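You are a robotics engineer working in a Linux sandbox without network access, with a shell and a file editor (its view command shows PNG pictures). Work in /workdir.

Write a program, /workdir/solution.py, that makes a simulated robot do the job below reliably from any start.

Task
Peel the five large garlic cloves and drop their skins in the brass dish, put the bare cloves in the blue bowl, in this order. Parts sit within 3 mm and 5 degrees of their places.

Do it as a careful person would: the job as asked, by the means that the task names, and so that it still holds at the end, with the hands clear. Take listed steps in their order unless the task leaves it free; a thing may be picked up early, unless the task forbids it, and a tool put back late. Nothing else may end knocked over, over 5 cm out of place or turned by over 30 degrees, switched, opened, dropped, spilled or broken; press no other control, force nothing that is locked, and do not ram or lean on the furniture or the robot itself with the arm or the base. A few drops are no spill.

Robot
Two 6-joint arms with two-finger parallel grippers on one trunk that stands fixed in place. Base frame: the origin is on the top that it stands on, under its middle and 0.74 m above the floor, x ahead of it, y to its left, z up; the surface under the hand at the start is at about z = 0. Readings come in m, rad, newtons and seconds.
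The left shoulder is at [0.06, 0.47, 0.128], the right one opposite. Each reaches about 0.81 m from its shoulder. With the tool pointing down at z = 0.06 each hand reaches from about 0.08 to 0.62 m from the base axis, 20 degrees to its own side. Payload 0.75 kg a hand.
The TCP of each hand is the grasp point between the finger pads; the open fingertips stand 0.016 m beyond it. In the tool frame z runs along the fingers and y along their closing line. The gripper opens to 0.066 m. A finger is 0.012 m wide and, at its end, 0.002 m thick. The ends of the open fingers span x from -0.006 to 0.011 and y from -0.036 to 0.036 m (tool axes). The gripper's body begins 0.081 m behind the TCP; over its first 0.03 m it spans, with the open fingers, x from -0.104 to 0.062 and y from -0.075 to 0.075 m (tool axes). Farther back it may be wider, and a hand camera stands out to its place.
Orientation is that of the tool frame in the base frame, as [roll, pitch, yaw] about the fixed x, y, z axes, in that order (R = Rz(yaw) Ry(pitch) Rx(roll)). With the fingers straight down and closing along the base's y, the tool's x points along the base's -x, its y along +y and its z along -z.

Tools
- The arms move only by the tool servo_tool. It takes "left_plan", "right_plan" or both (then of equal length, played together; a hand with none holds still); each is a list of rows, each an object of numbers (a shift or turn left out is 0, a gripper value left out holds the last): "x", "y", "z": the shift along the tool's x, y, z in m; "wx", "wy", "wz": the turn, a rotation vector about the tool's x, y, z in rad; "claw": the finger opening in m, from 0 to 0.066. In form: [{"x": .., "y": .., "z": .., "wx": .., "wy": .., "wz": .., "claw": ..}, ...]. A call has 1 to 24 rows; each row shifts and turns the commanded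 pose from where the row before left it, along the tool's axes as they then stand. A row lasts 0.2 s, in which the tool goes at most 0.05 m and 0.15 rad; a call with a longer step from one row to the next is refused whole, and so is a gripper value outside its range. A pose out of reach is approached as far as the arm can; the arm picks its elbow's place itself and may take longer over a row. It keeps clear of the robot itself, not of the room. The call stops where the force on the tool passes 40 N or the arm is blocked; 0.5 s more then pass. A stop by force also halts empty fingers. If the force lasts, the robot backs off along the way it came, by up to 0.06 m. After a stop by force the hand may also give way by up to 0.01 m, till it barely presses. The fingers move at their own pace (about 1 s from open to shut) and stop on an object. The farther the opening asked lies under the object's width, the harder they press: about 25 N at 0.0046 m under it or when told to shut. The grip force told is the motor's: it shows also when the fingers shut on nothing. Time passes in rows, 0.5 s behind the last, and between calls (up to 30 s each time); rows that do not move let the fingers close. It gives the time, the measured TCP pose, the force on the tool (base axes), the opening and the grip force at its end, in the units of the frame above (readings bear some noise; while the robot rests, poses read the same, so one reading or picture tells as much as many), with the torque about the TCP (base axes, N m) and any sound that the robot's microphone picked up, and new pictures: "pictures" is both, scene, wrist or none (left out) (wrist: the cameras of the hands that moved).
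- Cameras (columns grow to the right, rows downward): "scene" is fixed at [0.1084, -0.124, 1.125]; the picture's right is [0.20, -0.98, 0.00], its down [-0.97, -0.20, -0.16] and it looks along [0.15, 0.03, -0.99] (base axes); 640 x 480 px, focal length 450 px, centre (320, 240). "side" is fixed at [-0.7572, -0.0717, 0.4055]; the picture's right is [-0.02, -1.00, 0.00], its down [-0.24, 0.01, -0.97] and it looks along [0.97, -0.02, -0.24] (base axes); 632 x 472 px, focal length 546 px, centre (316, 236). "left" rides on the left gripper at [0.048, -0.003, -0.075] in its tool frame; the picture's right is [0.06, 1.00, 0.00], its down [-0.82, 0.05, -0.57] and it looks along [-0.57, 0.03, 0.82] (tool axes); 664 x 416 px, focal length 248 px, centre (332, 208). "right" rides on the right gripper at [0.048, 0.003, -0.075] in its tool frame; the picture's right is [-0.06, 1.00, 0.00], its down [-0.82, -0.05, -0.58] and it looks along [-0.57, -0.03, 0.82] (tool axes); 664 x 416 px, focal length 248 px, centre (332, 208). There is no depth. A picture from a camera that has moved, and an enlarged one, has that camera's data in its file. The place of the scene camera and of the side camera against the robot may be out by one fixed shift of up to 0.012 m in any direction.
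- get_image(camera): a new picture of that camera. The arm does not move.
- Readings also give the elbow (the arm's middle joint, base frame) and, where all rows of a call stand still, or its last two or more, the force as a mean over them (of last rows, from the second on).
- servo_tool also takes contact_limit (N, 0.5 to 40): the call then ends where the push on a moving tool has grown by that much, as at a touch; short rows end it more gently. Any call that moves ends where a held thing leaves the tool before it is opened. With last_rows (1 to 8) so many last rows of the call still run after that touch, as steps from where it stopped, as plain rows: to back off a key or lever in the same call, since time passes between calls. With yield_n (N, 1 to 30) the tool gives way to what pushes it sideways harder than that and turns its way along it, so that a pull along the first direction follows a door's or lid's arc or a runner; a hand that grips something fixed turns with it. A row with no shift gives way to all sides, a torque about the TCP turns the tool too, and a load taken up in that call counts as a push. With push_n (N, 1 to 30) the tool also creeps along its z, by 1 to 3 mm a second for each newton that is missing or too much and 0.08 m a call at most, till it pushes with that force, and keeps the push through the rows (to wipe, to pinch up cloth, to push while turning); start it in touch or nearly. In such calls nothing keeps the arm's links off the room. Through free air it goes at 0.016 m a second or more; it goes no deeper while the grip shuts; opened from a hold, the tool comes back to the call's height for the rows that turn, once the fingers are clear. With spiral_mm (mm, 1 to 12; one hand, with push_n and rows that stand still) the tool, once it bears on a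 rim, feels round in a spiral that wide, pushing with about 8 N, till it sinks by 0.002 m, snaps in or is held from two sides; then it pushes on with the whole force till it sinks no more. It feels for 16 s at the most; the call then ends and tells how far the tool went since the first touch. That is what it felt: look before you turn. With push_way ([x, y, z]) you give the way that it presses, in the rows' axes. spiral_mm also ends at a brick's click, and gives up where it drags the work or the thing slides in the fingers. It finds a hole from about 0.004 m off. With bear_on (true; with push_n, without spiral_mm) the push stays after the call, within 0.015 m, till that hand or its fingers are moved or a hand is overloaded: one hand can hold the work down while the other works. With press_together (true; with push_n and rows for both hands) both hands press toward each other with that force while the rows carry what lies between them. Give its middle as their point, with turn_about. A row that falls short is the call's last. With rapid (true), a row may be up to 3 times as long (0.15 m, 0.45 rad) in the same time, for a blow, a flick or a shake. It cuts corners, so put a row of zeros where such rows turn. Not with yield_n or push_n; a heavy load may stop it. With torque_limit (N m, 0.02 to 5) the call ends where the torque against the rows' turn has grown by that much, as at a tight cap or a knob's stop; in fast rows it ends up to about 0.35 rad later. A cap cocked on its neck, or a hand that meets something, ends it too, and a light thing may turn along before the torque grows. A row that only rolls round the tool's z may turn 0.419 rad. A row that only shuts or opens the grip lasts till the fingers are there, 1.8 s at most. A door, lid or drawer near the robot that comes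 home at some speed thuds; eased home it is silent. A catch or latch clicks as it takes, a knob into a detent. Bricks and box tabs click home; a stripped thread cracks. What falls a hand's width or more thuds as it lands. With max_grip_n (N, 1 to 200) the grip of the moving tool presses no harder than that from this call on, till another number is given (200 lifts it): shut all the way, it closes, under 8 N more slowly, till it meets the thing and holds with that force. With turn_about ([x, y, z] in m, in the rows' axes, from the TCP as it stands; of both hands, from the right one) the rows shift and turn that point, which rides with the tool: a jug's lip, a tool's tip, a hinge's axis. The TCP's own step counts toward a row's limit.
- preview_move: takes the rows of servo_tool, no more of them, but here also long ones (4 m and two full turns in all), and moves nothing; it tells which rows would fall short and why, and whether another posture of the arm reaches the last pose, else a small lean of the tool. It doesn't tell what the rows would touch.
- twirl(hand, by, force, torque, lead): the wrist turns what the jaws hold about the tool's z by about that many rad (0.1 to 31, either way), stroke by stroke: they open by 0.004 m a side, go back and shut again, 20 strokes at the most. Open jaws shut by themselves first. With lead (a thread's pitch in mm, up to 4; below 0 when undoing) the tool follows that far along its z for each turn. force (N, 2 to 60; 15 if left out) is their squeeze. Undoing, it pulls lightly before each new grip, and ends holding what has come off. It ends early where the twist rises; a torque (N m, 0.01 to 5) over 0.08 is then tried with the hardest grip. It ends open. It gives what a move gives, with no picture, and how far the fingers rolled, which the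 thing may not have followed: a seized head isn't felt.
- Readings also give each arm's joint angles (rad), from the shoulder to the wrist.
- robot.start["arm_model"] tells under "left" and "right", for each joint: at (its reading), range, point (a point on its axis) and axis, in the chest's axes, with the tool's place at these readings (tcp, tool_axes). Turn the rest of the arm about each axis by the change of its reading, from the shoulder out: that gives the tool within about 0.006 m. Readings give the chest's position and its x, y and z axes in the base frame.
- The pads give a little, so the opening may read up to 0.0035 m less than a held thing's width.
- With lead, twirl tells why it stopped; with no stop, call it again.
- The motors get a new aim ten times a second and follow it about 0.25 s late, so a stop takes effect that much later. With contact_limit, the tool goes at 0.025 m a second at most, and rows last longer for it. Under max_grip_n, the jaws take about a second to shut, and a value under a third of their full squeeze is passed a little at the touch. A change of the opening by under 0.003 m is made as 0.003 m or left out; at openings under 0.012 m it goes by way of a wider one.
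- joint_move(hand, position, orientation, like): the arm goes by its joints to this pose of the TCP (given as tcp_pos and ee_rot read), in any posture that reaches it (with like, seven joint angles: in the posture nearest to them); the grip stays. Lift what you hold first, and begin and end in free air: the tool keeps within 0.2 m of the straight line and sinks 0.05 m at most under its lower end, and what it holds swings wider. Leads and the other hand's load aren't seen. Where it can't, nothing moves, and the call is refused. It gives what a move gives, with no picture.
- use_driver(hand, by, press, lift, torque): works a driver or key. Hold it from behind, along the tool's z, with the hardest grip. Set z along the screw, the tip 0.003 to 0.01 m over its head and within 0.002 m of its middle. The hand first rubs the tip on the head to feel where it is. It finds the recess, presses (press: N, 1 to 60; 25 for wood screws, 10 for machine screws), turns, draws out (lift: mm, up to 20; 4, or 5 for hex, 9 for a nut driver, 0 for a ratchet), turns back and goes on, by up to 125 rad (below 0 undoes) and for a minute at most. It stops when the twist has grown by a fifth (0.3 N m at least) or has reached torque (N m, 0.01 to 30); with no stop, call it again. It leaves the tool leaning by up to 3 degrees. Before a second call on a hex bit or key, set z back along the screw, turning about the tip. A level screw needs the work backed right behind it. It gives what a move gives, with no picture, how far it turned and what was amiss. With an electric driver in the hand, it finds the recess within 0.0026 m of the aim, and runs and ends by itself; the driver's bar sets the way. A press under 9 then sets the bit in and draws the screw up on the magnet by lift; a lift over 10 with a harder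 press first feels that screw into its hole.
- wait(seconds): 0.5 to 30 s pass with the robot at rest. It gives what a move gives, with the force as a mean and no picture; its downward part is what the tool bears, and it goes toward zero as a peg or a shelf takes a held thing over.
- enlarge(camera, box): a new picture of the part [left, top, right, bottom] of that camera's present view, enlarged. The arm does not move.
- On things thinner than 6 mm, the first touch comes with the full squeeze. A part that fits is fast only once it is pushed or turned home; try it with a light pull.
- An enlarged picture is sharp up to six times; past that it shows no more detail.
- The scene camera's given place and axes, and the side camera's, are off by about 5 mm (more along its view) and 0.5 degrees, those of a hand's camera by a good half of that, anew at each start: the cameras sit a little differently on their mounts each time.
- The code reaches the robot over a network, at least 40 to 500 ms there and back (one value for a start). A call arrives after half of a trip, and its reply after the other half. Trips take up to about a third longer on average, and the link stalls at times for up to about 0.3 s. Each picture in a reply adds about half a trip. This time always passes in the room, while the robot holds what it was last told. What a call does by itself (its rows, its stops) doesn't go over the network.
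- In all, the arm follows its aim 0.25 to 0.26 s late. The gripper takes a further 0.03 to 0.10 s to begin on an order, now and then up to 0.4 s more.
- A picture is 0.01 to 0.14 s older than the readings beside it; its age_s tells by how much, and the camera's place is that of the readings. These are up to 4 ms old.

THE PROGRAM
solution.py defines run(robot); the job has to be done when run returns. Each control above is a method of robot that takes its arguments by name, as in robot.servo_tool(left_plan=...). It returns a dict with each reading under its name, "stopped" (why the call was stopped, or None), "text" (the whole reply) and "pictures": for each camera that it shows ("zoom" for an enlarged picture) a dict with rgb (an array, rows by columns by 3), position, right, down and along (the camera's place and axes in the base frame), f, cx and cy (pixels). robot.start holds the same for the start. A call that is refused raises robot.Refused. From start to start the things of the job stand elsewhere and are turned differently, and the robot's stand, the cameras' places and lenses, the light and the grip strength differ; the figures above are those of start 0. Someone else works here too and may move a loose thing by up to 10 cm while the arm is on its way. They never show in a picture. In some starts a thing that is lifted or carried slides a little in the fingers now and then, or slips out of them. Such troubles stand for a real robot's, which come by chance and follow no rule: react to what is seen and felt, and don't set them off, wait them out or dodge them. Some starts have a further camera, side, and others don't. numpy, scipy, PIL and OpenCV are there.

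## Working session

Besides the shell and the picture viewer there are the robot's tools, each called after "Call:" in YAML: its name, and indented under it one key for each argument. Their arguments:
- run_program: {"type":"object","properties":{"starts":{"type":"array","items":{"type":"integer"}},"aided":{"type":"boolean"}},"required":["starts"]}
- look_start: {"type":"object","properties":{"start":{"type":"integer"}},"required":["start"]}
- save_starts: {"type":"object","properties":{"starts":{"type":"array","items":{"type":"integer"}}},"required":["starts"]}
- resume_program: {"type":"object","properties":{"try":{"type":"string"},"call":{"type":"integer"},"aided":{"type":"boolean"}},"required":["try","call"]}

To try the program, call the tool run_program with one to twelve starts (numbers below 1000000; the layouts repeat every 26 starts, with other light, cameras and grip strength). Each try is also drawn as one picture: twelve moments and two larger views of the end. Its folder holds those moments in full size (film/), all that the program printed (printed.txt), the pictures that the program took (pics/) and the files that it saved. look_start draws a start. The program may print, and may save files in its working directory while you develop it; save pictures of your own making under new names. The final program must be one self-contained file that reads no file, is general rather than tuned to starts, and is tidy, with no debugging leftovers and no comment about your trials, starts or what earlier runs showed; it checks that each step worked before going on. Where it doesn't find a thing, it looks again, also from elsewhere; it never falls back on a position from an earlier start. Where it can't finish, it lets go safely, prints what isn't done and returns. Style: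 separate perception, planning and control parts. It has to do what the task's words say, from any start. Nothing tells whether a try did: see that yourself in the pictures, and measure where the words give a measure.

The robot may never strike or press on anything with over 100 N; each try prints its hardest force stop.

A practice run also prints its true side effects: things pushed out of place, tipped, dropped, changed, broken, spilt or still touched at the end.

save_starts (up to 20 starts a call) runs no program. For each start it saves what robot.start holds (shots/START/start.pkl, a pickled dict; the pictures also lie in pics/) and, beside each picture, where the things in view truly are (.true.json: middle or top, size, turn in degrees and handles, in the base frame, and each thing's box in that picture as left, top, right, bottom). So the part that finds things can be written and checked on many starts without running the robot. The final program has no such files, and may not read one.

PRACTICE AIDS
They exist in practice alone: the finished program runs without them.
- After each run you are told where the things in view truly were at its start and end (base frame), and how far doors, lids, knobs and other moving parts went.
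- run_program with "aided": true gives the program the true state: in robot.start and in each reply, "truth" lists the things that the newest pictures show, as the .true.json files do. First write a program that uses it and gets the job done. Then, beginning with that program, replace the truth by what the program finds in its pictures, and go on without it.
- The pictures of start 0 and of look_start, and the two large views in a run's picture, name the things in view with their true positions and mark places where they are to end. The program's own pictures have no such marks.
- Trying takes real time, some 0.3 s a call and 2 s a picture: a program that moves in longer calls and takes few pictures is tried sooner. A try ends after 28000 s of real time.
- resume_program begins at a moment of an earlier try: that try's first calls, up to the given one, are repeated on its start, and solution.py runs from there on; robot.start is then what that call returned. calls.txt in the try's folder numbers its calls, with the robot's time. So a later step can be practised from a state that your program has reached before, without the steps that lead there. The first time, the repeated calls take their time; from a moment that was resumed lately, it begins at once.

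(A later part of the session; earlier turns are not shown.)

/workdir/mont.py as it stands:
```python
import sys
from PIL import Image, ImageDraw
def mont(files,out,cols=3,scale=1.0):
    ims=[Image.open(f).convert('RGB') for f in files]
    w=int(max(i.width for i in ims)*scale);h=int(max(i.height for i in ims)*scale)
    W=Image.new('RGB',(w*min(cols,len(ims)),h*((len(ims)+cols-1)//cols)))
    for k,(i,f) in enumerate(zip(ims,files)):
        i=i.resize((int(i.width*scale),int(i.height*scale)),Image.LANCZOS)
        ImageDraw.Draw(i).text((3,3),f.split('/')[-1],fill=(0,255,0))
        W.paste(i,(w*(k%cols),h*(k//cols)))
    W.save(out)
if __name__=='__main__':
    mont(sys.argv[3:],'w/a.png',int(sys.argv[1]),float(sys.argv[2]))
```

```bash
            p = piece.at(ROOT_GRIP) - R @ [PAD_EDGE, 0.0, PAD[2]]
        else:
            p = piece.at(0.018 if piece.kind is SKIN else 0.013) - R @ PAD
        floor = piece.belly[2] - BELLY_HEIGHT
        return Pose(p + UP * max(0.0, floor + 0.001 - fingertips(Pose(p, R), self.opening)[:, 2].min()), R)


def grasps_for(piece, left, right):
    """The ways to take a piece, the best first."""
    owner = right if piece.kind is SKIN else left

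    def cost(grasp):
        twist = abs(grasp.reach.twist(grasp.pose(piece)))
        return grasp.lean + 0.3 * (grasp.reach is not owner) + 0.02 * twist - grasp.by_root(piece)

    ways = [Grasp(reach, flipped, lean) for reach in (left, right) for flipped in (False, True) for lean in LEANS]
    return (grasp for grasp in sorted(ways, key=cost) if grasp.reach.can_work_at(grasp.pose(piece)))


def pinch_pose(clove, back):
    """The right hand's pose with its fingertips at the tail of a held clove, or `back` short of it."""
    R = tool_axes(azimuth_of(-clove.axis), PEEL_LEAN)
    return Pose(clove.at(TAIL_GRIP) - R @ [0.0055, 0.0, TIP_Z + back], R)


def release_poses(reach, held, middle, room, obstacles, drop):
    """Poses for letting go of a held piece over the freest parts of a round place, the best first."""
    spots = level_grid(middle[:2] - room, middle[:2] + room, 0.005, middle[2]).reshape(-1, 3)
    near = KDTree(np.vstack([obstacles[:, :2], [[9.0, 9.0]]]))
    options = []
    for lean in LEANS:
        for twist in np.radians(np.arange(-150, 151, 30)):
            R = reach.leaning(middle, azimuth_of(middle - reach.shoulder) + twist, lean)
            hand = Pose(-R @ held.belly, R)
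            outline = np.vstack([held.carried(hand).points[::7], fingertips(hand, 0.03)])
            laid = (spots[:, None] + outline)[..., :2]
            space = np.minimum(near.query(laid)[0], room - np.linalg.norm(laid - middle[:2], axis=2)).min(1)
            pose = hand.shifted(spots[space.argmax()] + UP * (drop - outline[:, 2].min()))
            options.append((lean + 0.01 * abs(twist) - 10 * min(space.max(), 0.02), pose))
        yield from (pose for _, pose in sorted(options, key=lambda option: option[0]) if reach.can_work_at(pose))
        options.clear()


@dataclass
class Scene:
    """Where the vessels stand and what lies about."""
    places: dict
    pieces: list

    def add(self, pieces):
        self.pieces += [new for new in pieces if all(apart(new.belly, old.belly) > 0.02 for old in self.pieces)]

    def holder(self, piece):
        return next((vessel for vessel, middle in self.places.items()
                     if apart(piece.belly, middle) < vessel.radius - 0.004), None)

    def count(self, kind, vessel):
        return sum(piece.kind is kind and self.holder(piece) is vessel for piece in self.pieces)

    @property
    def missing(self):
        """How many cloves and skins are not accounted for."""
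        return sum(max(0, CLOVES - sum(piece.kind is not other for piece in self.pieces)) for other in (BARE, SKIN))

    def to_do(self):
        """The pieces that need work in each of the task's two steps."""
        return ([piece for piece in self.pieces
                 if piece.kind is WHOLE or piece.kind is SKIN and self.holder(piece) is not DISH],
                [piece for piece in self.pieces if piece.kind is BARE and self.holder(piece) is not BOWL])

    def obstacles(self, vessel):
        """Points to keep away from when putting something into this vessel, or onto the counter."""
        rim = np.array([heading(angle) for angle in np.arange(0, 2 * np.pi, 0.1)])
        return np.vstack([piece.points[::3] for piece in self.pieces] + [
            middle + (other.radius + 0.3 * other.rim) * share * rim
            for other, middle in self.places.items() if other is not vessel for share in (1.0, 0.7, 0.4)])


E
cat > src/e_arm.py <<'E'
# ======================================================================================
# Control
# ======================================================================================

class Overhead:
    """The fixed camera above the counter."""

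    def __init__(self, robot):
        self.robot = robot
        self.last = View.of(robot.start["pictures"]["scene"])

    def look(self):
        self.last = View.of(self.robot.get_image(camera="scene")["pictures"]["scene"], self.last.tint)
        return self.last

    def look_around(self, middle, reach):
        square = middle + reach * np.array([heading(k * np.pi / 4) for k in range(8)])
        reply = self.robot.enlarge(camera="scene", box=self.last.box_around(square, 0))
        return View.of(reply["pictures"]["zoom"], self.last.tint)


class Arm:
    """One arm with its gripper and camera. It keeps track of the pose that it has commanded."""

    def __init__(self, robot, hand):
        self.robot, self.hand = robot, hand
        self.reach = Reach(robot.start, hand)
        self.reading = robot.start
        self.command = self.pose
        first = View.of(robot.start["pictures"][hand])
        self.lens = replace(first, pose=self.pose.inverse() @ first.pose)
        self.held = None            # the piece between the fingers, in the tool frame
        self.sag = 0.0              # how much higher than its true height the hand read at the last grip

    @property
    def pose(self):
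        return Pose(np.array(self.reading[self.hand + "_tcp_pos"], float),
                    Rotation.from_euler("xyz", self.reading[self.hand + "_ee_rot"]).as_matrix())

    @property
    def gap(self):
        return self.reading[self.hand + "_finger_gap"]

    @property
    def joints(self):
        return np.array(self.reading[self.hand + "_joint angles"])[self.reach.moving]

    def play(self, poses, claw=None, **options):
        """Sends the poses as rows, and checks that the hand came along."""
        rows, last = [], self.command
        for pose in poses:
            for part in path_between(last, pose, 0.045):
                step, last = last.inverse() @ part, part
                rows.append(dict(zip(("x", "y", "z", "wx", "wy", "wz"), map(float, np.r_[step.p, turn_of(step.R)]))))
        if claw is not None:
            rows[0]["claw"] = float(claw)
        for first in range(0, len(rows), 24):
            try:
                self.reading = self.robot.servo_tool(**{self.hand + "_plan": rows[first:first + 24]}, **options)
            except self.robot.Refused as refusal:
                self.command = self.pose
                raise Trouble(f"a move of the {self.hand} hand was refused: {refusal}")
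            if self.reading["stopped"]:
                self.command = self.pose
                raise Trouble(f"the {self.hand} hand {self.reading['stopped']}")
        lag = self.pose.inverse() @ last
        if np.linalg.norm(lag.p) > 0.035 or np.linalg.norm(turn_of(lag.R)) > 0.15:
            self.command = self.pose
            raise Trouble(f"the {self.hand} hand did not get where it was sent")
        self.command = last

    def pause(self):
        self.play([self.command] * 3)

    def move(self, target, step=0.04, spin=False, **options):
        path = self.reach.route(self.joints, self.command, target, step, spin)
        if path is None:
            raise Trouble(f"a pose is out of the {self.hand} arm's reach")
        self.play(path, **options)

    def rise(self):
        if self.pose.p[2] < TRAVEL_Z - 0.015:
            self.move(Pose(at_height(self.command.p, TRAVEL_Z + 0.008), self.command.R), step=0.02)

    def travel(self, target, shun=(), **options):
        """Goes high to a pose, through the gate if the straight way is tight or leads over a shunned disc."""
        self.rise()
        path = self.reach.route(self.joints, self.command, target, 0.04, spin=True)
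        if path and all(self.reach.has_room(pose) and all(apart(pose.p, middle) > radius for middle, radius in shun)
                        for pose in path[:-1]):
            return self.play(path, **options)
        self.move(self.reach.upright(self.reach.gate, self.reach.twist(self.command)))
        self.move(self.reach.upright(self.reach.gate, self.reach.twist(target)), spin=True)
        self.move(target, **options)

    def park(self):
        if np.linalg.norm(self.command.p - self.reach.rest) > 0.03:
            self.travel(self.reach.upright(self.reach.rest, np.clip(self.reach.twist(self.command), -2.5, 2.5)))

    def allowed(self, target):
        """A near pose with its roll cut to what the wrist can do from here."""
        path = self.reach.route(self.joints, self.command, target, 0.08, spin=False)
        return path[-1] if path else target

    def settle(self, target, within):
        """Brings the reading near the target, against the joints' sag and friction."""
        target, unanswered = self.allowed(target), 0.0
        for _ in range(10):
            before = self.pose
            lack = target.p - before.p
            distance = np.linalg.norm(lack)
            if distance < within and np.linalg.norm(turn_of(target.R @ before.R.T)) < 0.04:
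                return
            shift = lack * max(1.0, 0.0015 / distance) if unanswered and distance > within else lack
            if unanswered > 0.012 or np.linalg.norm(self.command.p + shift - target.p) > 0.026:
                return
            self.move(Pose(self.command.p + shift, target.R @ before.R.T @ self.command.R), step=0.012)
            stuck = (self.pose.p - before.p) @ lack < 0.25 * distance ** 2
            unanswered = unanswered + np.linalg.norm(shift) if stuck else 0.0

    def grip(self, force):
        self.play([self.command] * 3, claw=0.0, max_grip_n=force)

    def open(self, gap):
        self.play([self.command] * 3, claw=gap)
        self.held = None

    def look(self, points=None, margin=0):
        """A picture of the hand's camera in the base frame, enlarged around the points if given."""
        whole = replace(self.lens, pose=self.pose @ self.lens.pose)
        if points is None:
            picture = self.robot.get_image(camera=self.hand)["pictures"][self.hand]
        else:
            picture = self.robot.enlarge(camera=self.hand, box=whole.box_around(points, margin))["pictures"]["zoom"]
        return replace(View.of(picture, whole.tint), pose=whole.pose)

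    def see(self, expected, slack, turn_doubt):
        """A close look at a piece; None if it is not about where it is expected."""
        margin = 6 + slack * self.lens.f / np.linalg.norm(expected.belly - self.pose.place(self.lens.pose.p))
        return measure(self.look(expected.points, margin), expected, slack, turn_doubt)

    def calibrate(self):
        """Finds where the camera truly sits on the hand. Tells whether the fingertips were made out."""
        view = self.look(self.pose.place(fingertip_edges(self.gap)[0]), margin=28)
        mount, found = fit_mount(replace(view, pose=self.lens.pose), self.gap)
        if found:
            self.lens = replace(self.lens, pose=mount)
        return found


E
cat > src/f_job.py <<'E'
# ======================================================================================
# The job
# ======================================================================================

LYING_DOUBT = (0.3, 0.1, 0.3)       # how far a piece may be turned about its axes from what is expected
HELD_DOUBT = (0.15, 0.25, 0.15)
GRIP_FORCE = {WHOLE: 12, BARE: 10, SKIN: 6}
MOST_ROUNDS, MOST_FAILURES = 45, 5


class Job:
    def __init__(self, robot):
        self.overhead = Overhead(robot)
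        self.left, self.right = Arm(robot, "left"), Arm(robot, "right")
        self.scene = Scene({}, [])
        self.failures = []              # where the pieces lay that could not be taken
        self.worth_searching = True
        self.peeling = True             # the task's first step is not done yet

    # ---- looking ----

    def calibrate(self, arm):
        for twist in (0.0, 1.2, -1.2):
            if arm.calibrate():
                return
            arm.travel(arm.reach.upright(at_height(arm.reach.gate, 0.2), twist))

    def search_views(self):
        """Pictures of the whole counter by the hands' cameras."""
        for arm in (self.left, self.right):
            for x, y in ((0.47, 0.10), (0.22, 0.20), (0.45, 0.42)):
                point = np.array([x, y * arm.reach.side, 0.22])
                arm.travel(Pose(point, tool_axes(azimuth_of(arm.reach.outward(point)), PEEL_LEAN)))
                yield arm.look()
            arm.park()

    def find_vessels(self):
        view = self.overhead.look()
        places = {vessel: find_vessel(view, vessel) for vessel in (PLATE, BOWL, DISH)}
        if any(middle is None for middle in places.values()):
            for view in self.search_views():
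                places = {vessel: find_vessel(view, vessel) if middle is None else middle
                          for vessel, middle in places.items()}
        return {vessel: middle for vessel, middle in places.items() if middle is not None}

    def survey(self):
        """Looks into the vessels, and over the whole counter if that does not account for everything."""
        scene = Scene(self.find_vessels(), [])
        for vessel, middle in scene.places.items():
            found = find_pieces(self.overhead.look_around(middle, vessel.radius + 0.035))
            scene.pieces += [piece for piece in found if scene.holder(piece) is vessel]
        for tile in level_grid((0.11, -0.42), (0.6, 0.5), 0.28, 0.0).reshape(-1, 3):
            if scene.missing and self.overhead.last.shows(tile + np.outer((-0.1, 0.1), (1, 0, 0))).any():
                scene.add([piece for piece in find_pieces(self.overhead.look_around(tile, 0.23), floor=0.0)
                           if scene.holder(piece) is None])
        if scene.missing and self.worth_searching:
            known = len(scene.pieces)
            for view in self.search_views():
                scene.add([piece for piece in find_pieces(view, floor=0.0) if scene.missing
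                           and apart(piece.belly, view.pose.p) < 0.27 and scene.holder(piece) is None
                           and all(apart(piece.belly, old.belly) > 0.05 for old in scene.pieces)])
            self.worth_searching = len(scene.pieces) > known
        self.scene = scene

    def shunned(self, arm):
        """The vessels that the piece in this hand must not fall into, as discs."""
        wrong = {WHOLE: (BOWL, DISH), SKIN: (BOWL,), BARE: (BOWL, DISH) if self.peeling else (DISH,)}[arm.held.kind]
        return [(middle, vessel.radius + 0.03) for vessel, middle in self.scene.places.items() if vessel in wrong]

    # ---- taking a piece ----

    def failures_at(self, piece):
        return sum(apart(piece.belly, place) < 0.012 for place in self.failures)

    def approach(self, arm, piece, grasp):
        """Hovers over a piece, and follows it if it lies elsewhere. Gives it as the hand's camera sees it."""
        for _ in range(4):
            pose = grasp.pose(piece)
            hover = Pose(at_height(pose.p + 0.025 * pose.R[:, 0], TRAVEL_Z), pose.R)
            arm.travel(hover, claw=grasp.opening)
            alike = [seen for seen in find_pieces(arm.look(piece.points, 130)) if seen.kind is piece.kind
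                     and apart(seen.belly, piece.belly) < 0.05]
            if not alike:
                raise Trouble(f"the {piece.kind.name} is not where it was seen")
            piece = min(alike, key=lambda seen: apart(seen.belly, piece.belly) - 0.01 * seen.axis @ piece.axis)
            pose = grasp.pose(piece)
            if abs(turn_of(arm.allowed(pose).R.T @ pose.R)[2]) < 0.16 and (pose.R[:, 0] @ hover.R[:, 0]) > 0.9:
                return piece
            if not arm.reach.can_work_at(pose):
                break
        raise Trouble(f"the hand can't line up with the {piece.kind.name}")

    def pick(self, piece):
        """Takes a lying piece. Tells whether it is held by its root end, ready for peeling."""
        grasps = list(islice(grasps_for(piece, self.left.reach, self.right.reach), 1 + self.failures_at(piece) // 2))
        if not grasps:
            raise Trouble(f"the {piece.kind.name} is out of reach")
        grasp = grasps[-1]
        arm = self.left if grasp.reach is self.left.reach else self.right
        holder = self.scene.holder(piece)
        others = [other for other in self.scene.pieces if other is not piece]
        piece = self.approach(arm, piece, grasp)

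        def see(slack):
            seen = arm.see(Piece.lying(piece.kind, piece.belly, azimuth_of(piece.axis)), slack, LYING_DOUBT)
            if seen is None:
                raise Trouble(f"the {piece.kind.name} was lost from sight")
            return seen

        piece = see(0.005)
        for height, within in ((0.03, 0.004), (0.004, 0.002)):
            arm.settle(grasp.pose(piece).shifted(height * UP), within)
            piece = see(0.005)
        for _ in range(3):
            arm.settle(grasp.pose(piece), 0.0007)
            piece = see(0.004)
            off = np.abs((arm.pose.inverse() @ grasp.pose(piece)).p)
            if np.all(off < (0.001, 0.002, 0.0015)):
                break
        if np.any(off > (0.003, 0.005, 0.004)):
            raise Trouble(f"the fingers can't get around the {piece.kind.name}")
        arm.grip(GRIP_FORCE[piece.kind])
        arm.held = piece.carried(arm.pose.inverse())
        arm.sag = piece.belly[2] - BELLY_HEIGHT - (holder.floor if holder else 0.0)
        if not 0.008 < arm.gap < 0.024:
            arm.open(grasp.opening)
            raise Trouble(f"the fingers missed the {piece.kind.name}")
        self.scene.pieces = others
        arm.rise()
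        return grasp.by_root(piece)

    # ---- peeling ----

    def pinch_tail(self, clove):
        """Shuts the right hand on the tail of the held clove. Gives the clove as that hand sees it."""
        right = self.right

        def see(slack):
            seen = right.see(clove, slack, (0.15, 0.1, 0.12))
            if seen is None:
                raise Trouble("the right hand does not see the held clove")
            return seen

        if np.linalg.norm(right.pose.p - PEEL_POSE.p) > 0.15:
            right.travel(pinch_pose(clove, 0.07).shifted([0.0, -0.08, 0.0]), claw=0.025)
        right.move(pinch_pose(clove, 0.05), claw=0.025)
        clove = see(0.03)
        right.settle(pinch_pose(clove, 0.018), 0.002)
        clove = see(0.006)
        for _ in range(3):
            right.settle(pinch_pose(clove, 0.0), 0.0008)
            clove = see(0.004)
            if np.all(np.abs((right.pose.inverse() @ pinch_pose(clove, 0.0)).p) < (0.002, 0.0012, 0.0025)):
                break
        right.grip(200)
        return clove

    def peel(self):
        """Holds the clove up with the left hand and draws its skin off with the right one."""
        left, right = self.left, self.right
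        left.travel(PEEL_POSE, self.shunned(left))
        for _ in range(3):
            clove = left.see(left.held.carried(left.pose), 0.012, HELD_DOUBT)
            if clove is None:
                raise Trouble("the clove is not in the left hand as it should be")
            left.held = clove.carried(left.pose.inverse())
            clove = self.pinch_tail(clove)
            if right.gap < 0.001:
                right.open(0.025)
                continue
            skin = Piece(SKIN, right.pose.inverse() @ clove.pose)
            try:
                right.move(right.command.shifted(0.018 * clove.axis), step=0.002)
                right.move(right.command.shifted(0.032 * clove.axis), step=0.008)
            except Trouble as trouble:
                print(trouble)
            left.pause()
            right.pause()
            if left.gap < 0.008:
                left.open(0.034)
                right.held = replace(skin, kind=WHOLE)
                raise Trouble("the clove came out of the left hand")
            bare = left.see(replace(left.held, kind=BARE).carried(left.pose), 0.005, HELD_DOUBT)
            if bare is not None:
                left.held, right.held = bare.carried(left.pose.inverse()), skin
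                return
            right.open(0.025)
        raise Trouble("the skin did not come off")

    # ---- putting a piece down ----

    def hover_over(self, arm, vessel, twist):
        """Carries the held piece over a vessel. Gives the vessel's middle as the hand's camera sees it."""
        middle = self.scene.places.get(vessel)
        for _ in range(4):
            if middle is None:
                arm.park()
                self.scene.places.update(self.find_vessels())
                middle = self.scene.places.get(vessel)
                continue
            pose = twist(middle)
            arm.travel(Pose(at_height(pose.p, max(TRAVEL_Z, vessel.rim + 0.08)), pose.R), self.shunned(arm))
            expected, middle = middle, find_vessel(arm.look(), vessel)
            if middle is not None and apart(middle, expected) < 0.04:
                return middle
        raise Trouble(f"the {vessel.name} was not found")

    def put(self, arm, vessel):
        """Lets go of the held piece low in a vessel, or with None on the counter within the other arm's reach."""
        if vessel is None:
            seen = middle = np.array([0.42, -0.09 * arm.reach.side, 0.0])
            room = 0.08
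        else:
            seen, room = self.scene.places.get(vessel), vessel.room
        drop = 0.018 if vessel in (BOWL, DISH) else 0.003

        def release_pose(middle):
            obstacles = self.scene.obstacles(vessel) + (0 if seen is None else middle - seen)
            pose = next(release_poses(arm.reach, arm.held, middle + arm.sag * UP, room, obstacles, drop), None)
            if pose is None:
                raise Trouble(f"the {arm.hand} hand can't reach the place for the {arm.held.kind.name}")
            return pose

        if vessel is not None:
            middle = self.hover_over(arm, vessel, release_pose)
        pose = release_pose(middle)
        arm.travel(Pose(at_height(pose.p, TRAVEL_Z), pose.R), self.shunned(arm))
        arm.settle(pose.shifted(0.012 * UP), 0.006)
        arm.settle(pose, 0.002)
        arm.open(min(arm.gap + 0.014, 0.034))
        arm.rise()

    def clear_hands(self):
        """Brings what each hand holds to its next place, and parks the hands."""
        places = {self.right: {SKIN: DISH}, self.left: {WHOLE: PLATE, BARE: PLATE if self.peeling else BOWL}}
        for arm in places:
            if arm.held is not None:
                arm.pause()
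                if arm.gap < 0.001:
                    arm.open(0.034)
                    raise Trouble(f"the {arm.hand} hand lost what it held")
                self.put(arm, places[arm].get(arm.held.kind))
            arm.park()

    # ---- the whole job ----

    def next_piece(self):
        """What to work on, in the task's order; None if nothing is left that can be done."""
        first, second = ([piece for piece in step if self.failures_at(piece) < MOST_FAILURES]
                         for step in self.scene.to_do())
        self.peeling = bool(first)
        return min(first or second, key=lambda piece: (self.failures_at(piece), piece.kind is WHOLE), default=None)

    def work(self):
        for arm in (self.left, self.right):
            self.calibrate(arm)
        for _ in range(MOST_ROUNDS):
            piece = None
            try:
                self.clear_hands()
                self.survey()
                piece = self.next_piece()
                if piece is None:
                    return
                if self.pick(piece):
                    self.peel()
            except Trouble as trouble:
                print(f"Trying again: {trouble}")
                self.worth_searching = True
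                if piece is not None:
                    self.failures.append(piece.belly)

    def let_go(self):
        """Leaves the hands empty and clear, whatever has happened."""
        for arm in (self.right, self.left):
            for step in (lambda: arm.held and self.put(arm, None), lambda: arm.open(0.066), arm.park):
                with suppress(Trouble):
                    step()

    def report(self):
        for kind, vessel in ((SKIN, DISH), (BARE, BOWL)):
            count = self.scene.count(kind, vessel)
            print(f"{'Done' if count >= CLOVES else 'Not done'}: {count} of {CLOVES} {kind.name}s "
                  f"are seen in the {vessel.name}.")


def run(robot):
    job = Job(robot)
    try:
        job.work()
    finally:
        job.let_go()
    job.report()
E
python - <<'E'
h=open('/workdir/src/a_head.py').read()
h=h.replace("from dataclasses import dataclass, replace\nfrom functools import cache\n","from contextlib import suppress\nfrom dataclasses import dataclass, replace\nfrom functools import cache\nfrom itertools import islice\n").replace("import Delaunay","import Delaunay, KDTree")
open('/workdir/src/a_head.py','w').write(h)
E
cat > dev.py <<'E'


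# ---- development harness ----
import pickle as _pk, time as _time, sys as _sys
np.set_printoptions(precision=4,suppress=True,linewidth=200)
def mm(v): return np.round(np.asarray(v)*1e3,1).tolist()
def deg(v): return np.round(np.degrees(v),1).tolist()
_N=[0]; _T=[0.0]; _CALL=[0]; _LOG=open('log.txt','w'); _T0=_time.time()
def log(*a): _LOG.write(f'[{_CALL[0]} {_T[0]:.0f}s] '+' '.join(map(str,a))+'\n'); _LOG.flush()
_print=print
def print(*a): log('PRINT',*a); _print(f'[{_CALL[0]}]',*[str(x)[:170] for x in a])
def snap(view,tag,pieces=(),edge=None,circle=None,keep=None):
    im=np.ascontiguousarray(view.rgb.copy())
    for p in pieces:
        for part in p.kind.parts: cv2.polylines(im,[cv2.convexHull(np.clip((view.project(p.pose.place(part))-.5)*16,-1e5,1e5).astype(np.int32))],True,{WHOLE:(0,255,255),BARE:(0,255,0),SKIN:(255,0,0)}[p.kind],1,cv2.LINE_AA,4)
    if edge is not None:
        for q in edge: cv2.circle(im,(int(q[0]),int(q[1])),1,(255,255,0),-1)
    _N[0]+=1; name=f'd{_CALL[0]:04d}_{tag}'
    cv2.imwrite(name+'.jpg',im[...,::-1],[cv2.IMWRITE_JPEG_QUALITY,80])
    _pk.dump((view.pose.p,view.pose.R,view.f,view.centre,view.tint,keep),open(name+'.pkl','wb'))
_measure=measure
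def measure(view,expected,slack,td):
    measure.dbg=None; r=_measure(view,expected,slack,td); d=measure.dbg; k=expected.kind.name[0]
    keep=(k,expected.pose.p,expected.pose.R,slack,td)
    if d is None: log('measure',k,'NONE'); snap(view,'mNONE',[expected],keep=keep)
    else:
        log('measure',k,'ok' if r else 'REJECT','mis',mm(d[2]),'cov',round(d[3],2),'moved',mm(d[0].place(BELLY)-expected.belly),deg(turn_of(expected.pose.R.T@d[0].R)))
        snap(view,'m' if r else 'mREJ',[Piece(expected.kind,d[0])],d[1],keep=keep)
    return r
_fp=find_pieces
def find_pieces(view,floor=PLATE.floor):
    find_pieces.dbg=[]; P=_fp(view,floor); log('pieces',[(p.kind.name[0],np.round(p.belly[:2]*1e3).astype(int).tolist(),round(np.degrees(azimuth_of(p.axis))),float(m)) for p,m in zip(P,find_pieces.dbg)]); snap(view,'p',P,keep=floor); return P
_fv=find_vessel
def find_vessel(view,vessel):
    r=_fv(view,vessel); d=find_vessel.dbg; log('vessel',vessel.name,None if r is None else mm(r[:2]),round(float(d[0]),2),round(float(d[1]),2))
    if view.pose.p[2]<0.7: snap(view,'v',edge=None if r is None else view.project(np.array([at_height(r,vessel.rim)+vessel.radius*heading(a) for a in np.arange(0,6.3,0.05)])),keep=vessel.material)
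    return r
def _wrap(cls,name):
    f=getattr(cls,name)
    def g(self,*a,**k):
        log('>>',name,*[getattr(x,'hand',None) or getattr(x,'name',None) or (x.kind.name+str(mm(x.belly)) if isinstance(x,Piece) else '') for x in a]); return f(self,*a,**k)
    setattr(cls,name,g)
for _n in ('survey','pick','peel','put','search_views','let_go'): _wrap(Job,_n)
_settle=Arm.settle
def _s(self,target,within):
    c=_CALL[0]; _settle(self,target,within); log('  settle',self.hand[0],_CALL[0]-c,'calls, off',mm((self.pose.inverse()@target).p),deg(turn_of(self.pose.R.T@target.R)),'lag',mm(self.pose.p-self.command.p),'F',self.reading[self.hand+'_force'])
Arm.settle=_s
_grip=Arm.grip
def _g(self,force): _grip(self,force); log('  grip',self.hand[0],self.gap,self.reading[self.hand+'_grip_force'],'at',mm(self.pose.p),'q',np.round(self.joints,2).tolist())
Arm.grip=_g
class _Robot:
    def __init__(s,r): s.r=r; s.start=r.start; s.Refused=r.Refused; s.tr=open('trace.txt','w')
    def __getattr__(s,n):
        def f(**k):
            _CALL[0]+=1; r=getattr(s.r,n)(**k); _T[0]=r.get('time',_T[0])
            if n=='servo_tool':
                h='left' if 'left_plan' in k else 'right'
                s.tr.write(f"{_CALL[0]} {_T[0]} {h} rows {len(k[h+'_plan'])} {mm(r[h+'_tcp_pos'])} F {r[h+'_force']} gap {r[h+'_finger_gap']} {r[h+'_grip_force']} q {np.round(r[h+'_joint angles'],2).tolist()}\n"); s.tr.flush()
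                extra=[l for l in r['text'].split('\n') if l and not l.startswith(('time','left_','right_','chest','truth'))]
                if extra or r['stopped']: log('TEXT',r['stopped'],str(extra)[:400])
            if r.get('truth') and n in('enlarge','get_image'):
                s.tr.write(f"{_CALL[0]} truth "+str([(t['name'][6:11],np.round(np.array(t['centre'])*1e3).astype(int).tolist(),t['yaw'],t['tilt']) for t in r['truth']])+'\n')
            return r
        return f
_run=run
def run(robot):
    _run(_Robot(robot)); _print('calls',_CALL[0],'real',round(_time.time()-_T0))
E
cat > build.sh <<'E'
#!/bin/sh
cd /workdir; cat src/a_head.py src/b_shapes.py src/c_vision.py src/d_plan.py src/e_arm.py src/f_job.py dev.py > solution.py; python -m py_compile solution.py
E
chmod +x build.sh; ./build.sh
sed -i "s/for _f in ('a_head','b_shapes','c_vision')/for _f in ('a_head','b_shapes','c_vision','d_plan','e_arm','f_job')/" lib.py
cat > t4.py <<'E'
from lib import *
import time
K={}
for e in pickle.load(open('runs/008_start2/log.pkl','rb')):
    tag,rgb,p,R,f,c,tint,ep,eR,ap,aR=e; v=View(rgb,Pose(p,R),f,c,tint); ex=Piece(WHOLE,Pose(ep,eR)); t=time.time()
    r=measure(v,ex,0.03 if tag=='r_far' else 0.008,(0.15,0.1,0.2)); d=measure.dbg
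    print(tag,r is not None,mm(d[2]),round(d[3],2),mm(d[0].place(BELLY)-ex.belly),round(time.time()-t,2))
for n in range(26):
    s=pickle.load(open(f'shots/{n}/start.pkl','rb')); L,R=Reach(s,'left'),Reach(s,'right'); o=[];t=time.time()
    for u in truth(n)['large garlic clove']:
        p=Piece.lying(WHOLE,np.array(u['centre']),np.radians(u['yaw']-90)); g=next(grasps_for(p,L,R),None)
        o.append(None if g is None else (g.by_root(p),round(np.degrees(L.twist(g.pose(p))))))
    print(n,o,round(time.time()-t,2))
held=p.carried(g.pose(p).inverse()); t=time.time()
print(next(release_poses(L,held,np.array([.2,.2,.003]),0.087,p.points,0.003)),time.time()-t)
E
python t4.py
```

```text
hover True 0.1 0.95 [0.1, 5.0, 1.5] 0.12
pre True 0.1 0.95 [1.7, -0.3, 0.6] 0.08
at True 0.1 0.96 [0.7, -0.3, 0.2] 0.09
at True 0.1 0.96 [-0.2, -0.1, 0.0] 0.11
held True 0.1 0.96 [-1.1, -0.8, 0.0] 0.11
lifted True 0.1 0.95 [0.1, -0.1, 0.2] 0.11
station True 0.1 0.97 [-0.2, -0.2, 0.1] 0.1
r_far True 0.2 0.97 [5.1, -0.8, 13.0] 0.1
r_pre True 0.1 0.97 [-1.2, -0.1, -0.9] 0.1
r_at True 0.1 0.97 [-0.3, -1.0, -2.0] 0.09
r_at True 0.1 0.97 [0.1, 0.1, -0.1] 0.08
r_at True 0.1 0.97 [-0.0, 0.0, -0.2] 0.08
r_closed True 0.1 0.97 [-0.8, -0.8, -0.4] 0.09
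l_closed True 0.2 0.96 [0.2, -0.3, -0.1] 0.1
0 [(np.True_, -120), (np.True_, -40), (np.True_, 4), (np.True_, 90), (np.True_, 167)] 0.04
1 [(np.True_, -108), (np.True_, -28), (np.True_, 17), (np.True_, 105), (np.True_, -178)] 0.03
2 [(np.True_, -130), (np.True_, -49), (np.True_, -5), (np.True_, 82), (np.True_, 157)] 0.03
3 [(np.True_, -160), (np.True_, -75), (np.True_, -30), (np.True_, 53), (np.True_, 124)] 0.04
4 [(np.True_, -145), (np.True_, -63), (np.True_, -22), (np.True_, 60), (np.True_, 136)] 0.03
5 [(np.True_, -123), (np.True_, -44), (np.True_, 1), (np.True_, 87), (np.True_, 164)] 0.04
6 [(np.True_, -103), (np.True_, -25), (np.True_, 18), (np.True_, 107), (np.True_, -174)] 0.04
7 [(np.True_, -106), (np.True_, -27), (np.True_, 17), (np.True_, 106), (np.True_, -176)] 0.04
8 [(np.True_, -147), (np.True_, -64), (np.True_, -20), (np.True_, 65), (np.True_, 138)] 0.03
9 [(np.True_, -99), (np.True_, -21), (np.True_, 24), (np.True_, 114), (np.True_, -168)] 0.03
10 [(np.True_, -104), (np.True_, -25), (np.True_, 22), (np.True_, 110), (np.True_, -173)] 0.03
11 [(np.True_, -114), (np.True_, -34), (np.True_, 11), (np.True_, 99), (np.True_, 175)] 0.03
12 [(np.True_, -121), (np.True_, -41), (np.True_, 5), (np.True_, 91), (np.True_, 168)] 0.03
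13 [(np.True_, -112), (np.True_, -32), (np.True_, 13), (np.True_, 100), (np.True_, 178)] 0.04
14 [(np.True_, -130), (np.True_, -49), (np.True_, -5), (np.True_, 80), (np.True_, 156)] 0.03
15 [(np.True_, -132), (np.True_, -52), (np.True_, -9), (np.True_, 76), (np.True_, 153)] 0.03
16 [(np.True_, -124), (np.True_, -43), (np.True_, 1), (np.True_, 89), (np.True_, 164)] 0.03
17 [(np.True_, -114), (np.True_, -34), (np.True_, 11), (np.True_, 99), (np.True_, 174)] 0.07
18 [(np.True_, -120), (np.True_, -41), (np.True_, 4), (np.True_, 91), (np.True_, 167)] 0.05
19 [(np.True_, -106), (np.True_, -29), (np.True_, 14), (np.True_, 103), (np.True_, -176)] 0.03
20 [(np.True_, -122), (np.True_, -43), (np.True_, 3), (np.True_, 89), (np.True_, 165)] 0.03
21 [(np.True_, -92), (np.True_, -13), (np.True_, 32), (np.True_, 123), (np.True_, -160)] 0.08
22 [(np.True_, -137), (np.True_, -56), (np.True_, -13), (np.True_, 71), (np.True_, 147)] 0.06
23 [(np.True_, -106), (np.True_, -27), (np.True_, 19), (np.True_, 107), (np.True_, -175)] 0.04
24 [(np.True_, -105), (np.True_, -25), (np.True_, 19), (np.True_, 108), (np.True_, -175)] 0.03
25 [(np.True_, -81), (np.True_, -6), (np.True_, 41), (np.True_, 134), (np.True_, -147)] 0.03
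Pose(p=array([0.19 , 0.218, 0.024]), R=array([[ 0.46 , -0.888,  0.   ],
       [-0.888, -0.46 ,  0.   ],
       [ 0.   ,  0.   , -1.   ]])) 0.17374205589294434
```

Call:
run_program:
  starts: [2,19]
  aided: true

```text
start 2: the program ran to its end; ended at 617 s after 481 calls; force stops 0; side effects: none; picture: runs/011_start2/film.png
truly, at the start (base frame, m): large clove skin middle [0.133, 0.187, 0.01], turned -111.0 degrees; large clove skin middle [0.182, 0.124, 0.01], turned -26.0 degrees; large clove skin middle [0.249, 0.152, 0.01], turned 26.0 degrees; large clove skin middle [0.249, 0.23, 0.01], turned 114.0 degrees; large clove skin middle [0.176, 0.25, 0.01], turned -178.0 degrees; large garlic clove middle [0.148, 0.182, 0.012], turned -111.0 degrees; large garlic clove middle [0.187, 0.139, 0.012], turned -26.0 degrees; large garlic clove middle [0.241, 0.165, 0.012], turned 26.0 degrees; large garlic clove middle [0.236, 0.222, 0.012], turned 114.0 degrees; large garlic clove middle [0.177, 0.235, 0.012], turned -178.0 degrees; brass dish middle [0.12, -0.24, 0.021], turned -90.0 degrees; steel plate middle [0.198, 0.189, 0.007], turned -93.0 degrees
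truly, at the end (base frame, m): large clove skin middle [0.133, 0.187, 0.01], turned -111.0 degrees; large clove skin middle [0.182, 0.124, 0.01], turned -26.0 degrees; large clove skin middle [0.118, -0.254, 0.01], turned -3.0 degrees; large clove skin middle [0.249, 0.23, 0.01], turned 114.0 degrees; large clove skin middle [0.176, 0.25, 0.01], turned -178.0 degrees; large garlic clove middle [0.148, 0.182, 0.012], turned -111.0 degrees; large garlic clove middle [0.187, 0.139, 0.012], turned -26.0 degrees; large garlic clove middle [0.426, -0.101, 0.007], turned 39.0 degrees; large garlic clove middle [0.236, 0.222, 0.012], turned 114.0 degrees; large garlic clove middle [0.177, 0.235, 0.012], turned -178.0 degrees; steel plate middle [0.198, 0.189, 0.007], turned -93.0 degrees; brass dish middle [0.12, -0.24, 0.021], turned -90.0 degrees
[81] Trying again: the plate was not found
[90] Trying again: the plate was not found
[99] Trying again: the plate was not found
[108] Trying again: the plate was not found
[117] Trying again: the plate was not found
[126] Trying again: the plate was not found
[135] Trying again: the plate was not found
[144] Trying again: the plate was not found
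[153] Trying again: the plate was not found
[162] Trying again: the plate was not found
[171] Trying again: the plate was not found
[180] Trying again: the plate was not found
[189] Trying again: the plate was not found
[198] Trying again: the plate was not found
[207] Trying again: the plate was not found
[216] Trying again: the plate was not found
[225] Trying again: the plate was not found
[234] Trying again: the plate was not found
[243] Trying again: the plate was not found
[252] Trying again: the plate was not found
[261] Trying again: the plate was not found
[270] Trying again: the plate was not found
[279] Trying again: the plate was not found
[288] Trying again: the plate was not found
[297] Trying again: the plate was not found
[306] Trying again: the plate was not found
[315] Trying again: the plate was not found
[324] Trying again: the plate was not found
[333] Trying again: the plate was not found
[342] Trying again: the plate was not found
[351] Trying again: the plate was not found
[360] Trying again: the plate was not found
[369] Trying again: the plate was not found
[378] Trying again: the plate was not found
[387] Trying again: the plate was not found
[396] Trying again: the plate was not found
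[405] Trying again: the plate was not found
[414] Trying again: the plate was not found
[423] Trying again: the plate was not found
[432] Trying again: the plate was not found
[441] Trying again: the plate was not found
[450] Trying again: the plate was not found
[459] Trying again: the plate was not found
[468] Trying again: the plate was not found
[481] Not done: 0 of 5 skins are seen in the brass dish.
[481] Not done: 0 of 5 bare cloves are seen in the blue bowl.
calls 481 real 665

start 19: the program ran to its end; ended at 1465 s after 1060 calls; force stops 0; side effects: none; picture: runs/011_start19/film.png
truly, at the start (base frame, m): large clove skin middle [0.005, 0.259, 0.01], turned -112.0 degrees; large clove skin middle [0.053, 0.195, 0.01], turned -27.0 degrees; large clove skin middle [0.121, 0.222, 0.01], turned 26.0 degrees; large clove skin middle [0.122, 0.3, 0.01], turned 113.0 degrees; large clove skin middle [0.049, 0.322, 0.01], turned -179.0 degrees; large garlic clove middle [0.02, 0.254, 0.012], turned -112.0 degrees; large garlic clove middle [0.059, 0.21, 0.012], turned -27.0 degrees; large garlic clove middle [0.113, 0.236, 0.012], turned 26.0 degrees; large garlic clove middle [0.109, 0.293, 0.012], turned 113.0 degrees; large garlic clove middle [0.051, 0.306, 0.012], turned -179.0 degrees; steel plate middle [0.07, 0.26, 0.007], turned -94.0 degrees; peeling bowl middle [0.24, 0.05, 0.04], turned -90.0 degrees
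truly, at the end (base frame, m): large clove skin middle [0.084, -0.135, 0.023], turned 19.0 degrees; large clove skin middle [0.132, -0.162, 0.009], turned 0.0 degrees; large clove skin middle [0.107, -0.171, 0.01], turned -152.0 degrees; large clove skin middle [0.107, -0.123, 0.023], turned 35.0 degrees; large clove skin middle [0.126, -0.104, 0.023], turned 24.0 degrees; large garlic clove middle [0.271, 0.227, 0.01], turned -70.0 degrees; large garlic clove middle [0.133, 0.386, 0.007], turned 146.0 degrees; large garlic clove middle [0.214, 0.361, 0.007], turned 37.0 degrees; large garlic clove middle [0.137, 0.218, 0.011], turned -45.0 degrees; large garlic clove middle [0.313, 0.267, 0.008], turned 125.0 degrees; steel plate middle [0.07, 0.26, 0.007], turned -94.0 degrees; brass dish middle [0.12, -0.14, 0.021], turned -90.0 degrees
: the plate was not found
[121] Trying again: the plate was not found
[130] Trying again: the plate was not found
[139] Trying again: the plate was not found
[148] Trying again: the plate was not found
[157] Trying again: the plate was not found
[166] Trying again: the plate was not found
[175] Trying again: the plate was not found
[177] Trying again: the left hand stopped in row 10 (left hand): the held thing left the tool; the commanded pose is now the measured one
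[179] Trying again: the left hand lost what it held
[290] Trying again: the plate was not found
[299] Trying again: the plate was not found
[305] Trying again: the left hand stopped in row 7 (left hand): the held thing left the tool; the commanded pose is now the measured one
[307] Trying again: the left hand lost what it held
[414] Trying again: the plate was not found
[431] Trying again: the plate was not found
[441] Trying again: the left hand stopped in row 6 (left hand): the held thing left the tool; the commanded pose is now the measured one
[443] Trying again: the left hand lost what it held
[541] Trying again: the skin did not come off
[559] Trying again: the plate was not found
[576] Trying again: the plate was not found
[582] Trying again: the left hand stopped in row 4 (left hand): the held thing left the tool; the commanded pose is now the measured one
[584] Trying again: the left hand lost what it held
[690] Trying again: the plate was not found
[707] Trying again: the plate was not found
[724] Trying again: the plate was not found
[741] Trying again: the plate was not found
[745] Trying again: the left hand stopped in row 7 (left hand): the held thing left the tool; the commanded pose is now the measured one
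[747] Trying again: the left hand lost what it held
[860] Trying again: the skin did not come off
[872] Trying again: the plate was not found
[881] Trying again: the plate was not found
[890] Trying again: the plate was not found
[899] Trying again: the plate was not found
[907] Trying again: the left hand stopped in row 11 (left hand): the held thing left the tool; the commanded pose is now the measured one
[909] Trying again: the left hand lost what it held
[1005] Trying again: the plate was not found
[1022] Trying again: the plate was not found
[1039] Trying again: the plate was not found
[1056] Trying again: the plate was not found
[1060] Not done: 3 of 5 skins are seen in the brass dish.
[1060] Not done: 0 of 5 bare cloves are seen in the blue bowl.
calls 1060 real 1443
```

```bash
cd /workdir && head -75 runs/011_start2/log.txt | cut -c1-220; cd runs/011_start2; python ../../mont.py 4 0.5 $(ls d00[4-8]*.jpg | head -16) 2>/dev/null; cd ../..; python mont.py 4 0.5 $(ls runs/011_start2/d00[4-8]*.jpg | head -16)
```

```text
[3 2s] TEXT None ["right joints allow a turn about the tool's z of: [2.269, -3.665]"]
[4 4s] TEXT None ["left joints allow a turn about the tool's z of: [3.665, -2.269]"]
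[4 4s] >> survey
[5 4s] vessel plate [172.0, 192.0] 0.81 -0.92
[5 4s] vessel blue bowl [220.0, -42.0] 1.0 -0.91
[5 4s] vessel brass dish [106.0, -230.0] 0.89 -1.0
[6 4s] pieces [('u', [219, 172], -68, 0.96), ('u', [125, 188], 165, 0.95), ('u', [167, 146], -112, 0.92), ('u', [214, 229], 22, 0.91), ('u', [155, 240], 98, 0.88)]
[7 4s] pieces []
[8 4s] pieces []
[8 4s] >> pick unpeeled clove[219.0, 172.0, 11.0]
[9 7s] TEXT None ["left joints allow a turn about the tool's z of: [5.934, 0.0]"]
[10 7s] pieces [('u', [240, 172], -68, 0.93), ('u', [171, 243], 90, 0.83), ('u', [187, 141], -112, 0.82), ('u', [231, 231], 45, 0.72)]
[11 7s] measure u ok mis 0.1 cov 0.95 moved [-0.1, -0.6, 3.7] [-1.2, 1.4, 5.7]
[12 10s] TEXT None ["left joints allow a turn about the tool's z of: [5.934, 0.0]"]
[13 10s] TEXT None ["left joints allow a turn about the tool's z of: [5.934, 0.0]"]
[13 10s]   settle l 2 calls, off [-0.5, 0.2, -0.4] [-0.0, -0.3, -4.9] lag [1.9, -1.0, 2.7] F [0.8, -1.3, 3.2]
[14 10s] measure u ok mis 0.1 cov 0.96 moved [2.5, -1.1, -1.0] [-1.8, -0.6, 0.1]
[15 12s] TEXT None ["left joints allow a turn about the tool's z of: [5.934, 0.0]"]
[15 12s]   settle l 1 calls, off [0.0, 0.9, -0.3] [0.0, 0.1, -5.0] lag [2.7, -0.6, 2.4] F [-0.2, -1.1, 2.6]
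[16 12s] measure u ok mis 0.1 cov 0.95 moved [1.1, -0.7, -0.1] [-2.8, -2.3, -0.0]
[17 12s] TEXT None ["left joints allow a turn about the tool's z of: [5.934, 0.0]"]
[18 13s] TEXT None ["left joints allow a turn about the tool's z of: [5.934, 0.0]"]
[19 14s] TEXT None ["left joints allow a turn about the tool's z of: [5.934, 0.0]"]
[19 14s]   settle l 3 calls, off [-0.5, 0.2, -0.2] [-0.0, -0.3, -4.5] lag [3.3, 0.7, 2.4] F [1.1, 0.0, 2.2]
[20 14s] measure u ok mis 0.1 cov 0.96 moved [0.1, -0.2, 0.5] [-2.5, -1.4, -0.0]
[21 16s] TEXT None ["left joints allow a turn about the tool's z of: [5.934, 0.0]"]
[21 16s]   grip l 0.017 11.0 at [235.2, 183.7, 22.4] q [1.02, 0.15, 2.12, 0.0, 0.86, 3.0]
[22 18s] TEXT None ["left joints allow a turn about the tool's z of: [5.934, 0.0]"]
[22 18s] >> peel
[23 20s] TEXT None ["left joints allow a turn about the tool's z of: [5.061, -0.873]"]
[24 20s] measure u ok mis 0.1 cov 0.97 moved [-1.3, -0.7, 1.0] [0.4, 3.0, 1.8]
[25 23s] TEXT None ["right joints allow a turn about the tool's z of: [1.222, -4.887]"]
[26 24s] TEXT None ["right joints allow a turn about the tool's z of: [1.047, -5.061]"]
[27 24s] measure u ok mis 0.2 cov 0.96 moved [4.7, 0.0, 15.0] [1.3, 0.9, -6.6]
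[28 25s] TEXT None ["right joints allow a turn about the tool's z of: [0.873, -5.236]"]
[29 26s] TEXT None ["right joints allow a turn about the tool's z of: [0.873, -5.236]"]
[30 27s] TEXT None ["right joints allow a turn about the tool's z of: [0.873, -5.061]"]
[31 27s] TEXT None ["right joints allow a turn about the tool's z of: [0.873, -5.061]"]
[32 28s] TEXT None ["right joints allow a turn about the tool's z of: [0.873, -5.061]"]
[32 28s]   settle r 5 calls, off [5.1, 0.2, -4.5] [-0.7, 0.5, -0.6] lag [-1.0, -2.0, -21.0] F [1.4, 2.1, -4.2]
[33 28s] measure u ok mis 0.1 cov 0.97 moved [-1.7, -0.6, -1.4] [0.7, -0.4, 0.1]
[34 29s] TEXT None ["right joints allow a turn about the tool's z of: [0.873, -5.061]"]
[35 30s] TEXT None ["right joints allow a turn about the tool's z of: [0.873, -5.061]"]
[36 31s] TEXT None ["right joints allow a turn about the tool's z of: [0.873, -5.061]"]
[37 32s] TEXT None ["right joints allow a turn about the tool's z of: [0.873, -5.061]"]
[38 33s] TEXT None ["right joints allow a turn about the tool's z of: [0.873, -5.061]"]
[39 33s] TEXT None ["right joints allow a turn about the tool's z of: [0.873, -5.061]"]
[40 34s] TEXT None ["right joints allow a turn about the tool's z of: [0.873, -5.061]"]
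[41 35s] TEXT None ["right joints allow a turn about the tool's z of: [0.873, -5.061]"]
[42 36s] TEXT None ["right joints allow a turn about the tool's z of: [0.873, -5.061]"]
[43 36s] TEXT None ["right joints allow a turn about the tool's z of: [0.873, -5.061]"]
[43 36s]   settle r 10 calls, off [3.3, -0.2, -3.4] [-0.1, 0.2, -0.1] lag [0.9, -1.1, -10.4] F [4.2, 4.4, -0.6]
[44 36s] measure u ok mis 0.1 cov 0.96 moved [-0.6, -0.7, -1.2] [0.6, -0.6, -0.1]
[45 37s] TEXT None ["right joints allow a turn about the tool's z of: [0.873, -5.061]"]
[46 38s] TEXT None ["right joints allow a turn about the tool's z of: [0.873, -5.061]"]
[47 39s] TEXT None ["right joints allow a turn about the tool's z of: [0.873, -5.061]"]
[48 40s] TEXT None ["right joints allow a turn about the tool's z of: [0.873, -5.061]"]
[49 41s] TEXT None ["right joints allow a turn about the tool's z of: [0.873, -5.061]"]
[50 41s] TEXT None ["right joints allow a turn about the tool's z of: [0.873, -5.061]"]
[51 42s] TEXT None ["right joints allow a turn about the tool's z of: [0.873, -5.061]"]
[52 43s] TEXT None ["right joints allow a turn about the tool's z of: [0.873, -5.061]"]
[53 44s] TEXT None ["right joints allow a turn about the tool's z of: [0.873, -5.061]"]
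[54 44s] TEXT None ["right joints allow a turn about the tool's z of: [0.873, -5.061]"]
[54 44s]   settle r 10 calls, off [0.6, 1.0, 0.2] [-0.1, 0.1, -0.1] lag [-1.5, -1.8, -10.8] F [-3.9, -4.3, -2.7]
[55 44s] measure u ok mis 0.1 cov 0.97 moved [-0.3, -0.0, -0.0] [1.9, 0.1, -0.3]
[56 46s] TEXT None ["right joints allow a turn about the tool's z of: [0.873, -5.061]"]
[56 46s]   grip r 0.0023 28.6 at [400.5, -19.2, 151.7] q [0.78, 0.44, 1.33, 0.51, 0.97, 2.15]
[57 49s] TEXT None ["right joints allow a turn about the tool's z of: [0.873, -5.061]", 'heard: pop']
[58 50s] TEXT None ["right joints allow a turn about the tool's z of: [0.873, -5.061]"]
[59 51s] TEXT None ["left joints allow a turn about the tool's z of: [5.061, -0.873]"]
[60 53s] TEXT None ["right joints allow a turn about the tool's z of: [0.873, -5.061]"]
[61 53s] measure b ok mis 0.2 cov 0.94 moved [-0.1, -0.3, -0.9] [1.9, 0.7, -1.1]
[62 54s] TEXT None ["right joints allow a turn about the tool's z of: [0.873, -5.061]"]
[62 54s] >> put right brass dish
[63 56s] TEXT None ["right joints allow a turn about the tool's z of: [0.524, -5.411]"]
```

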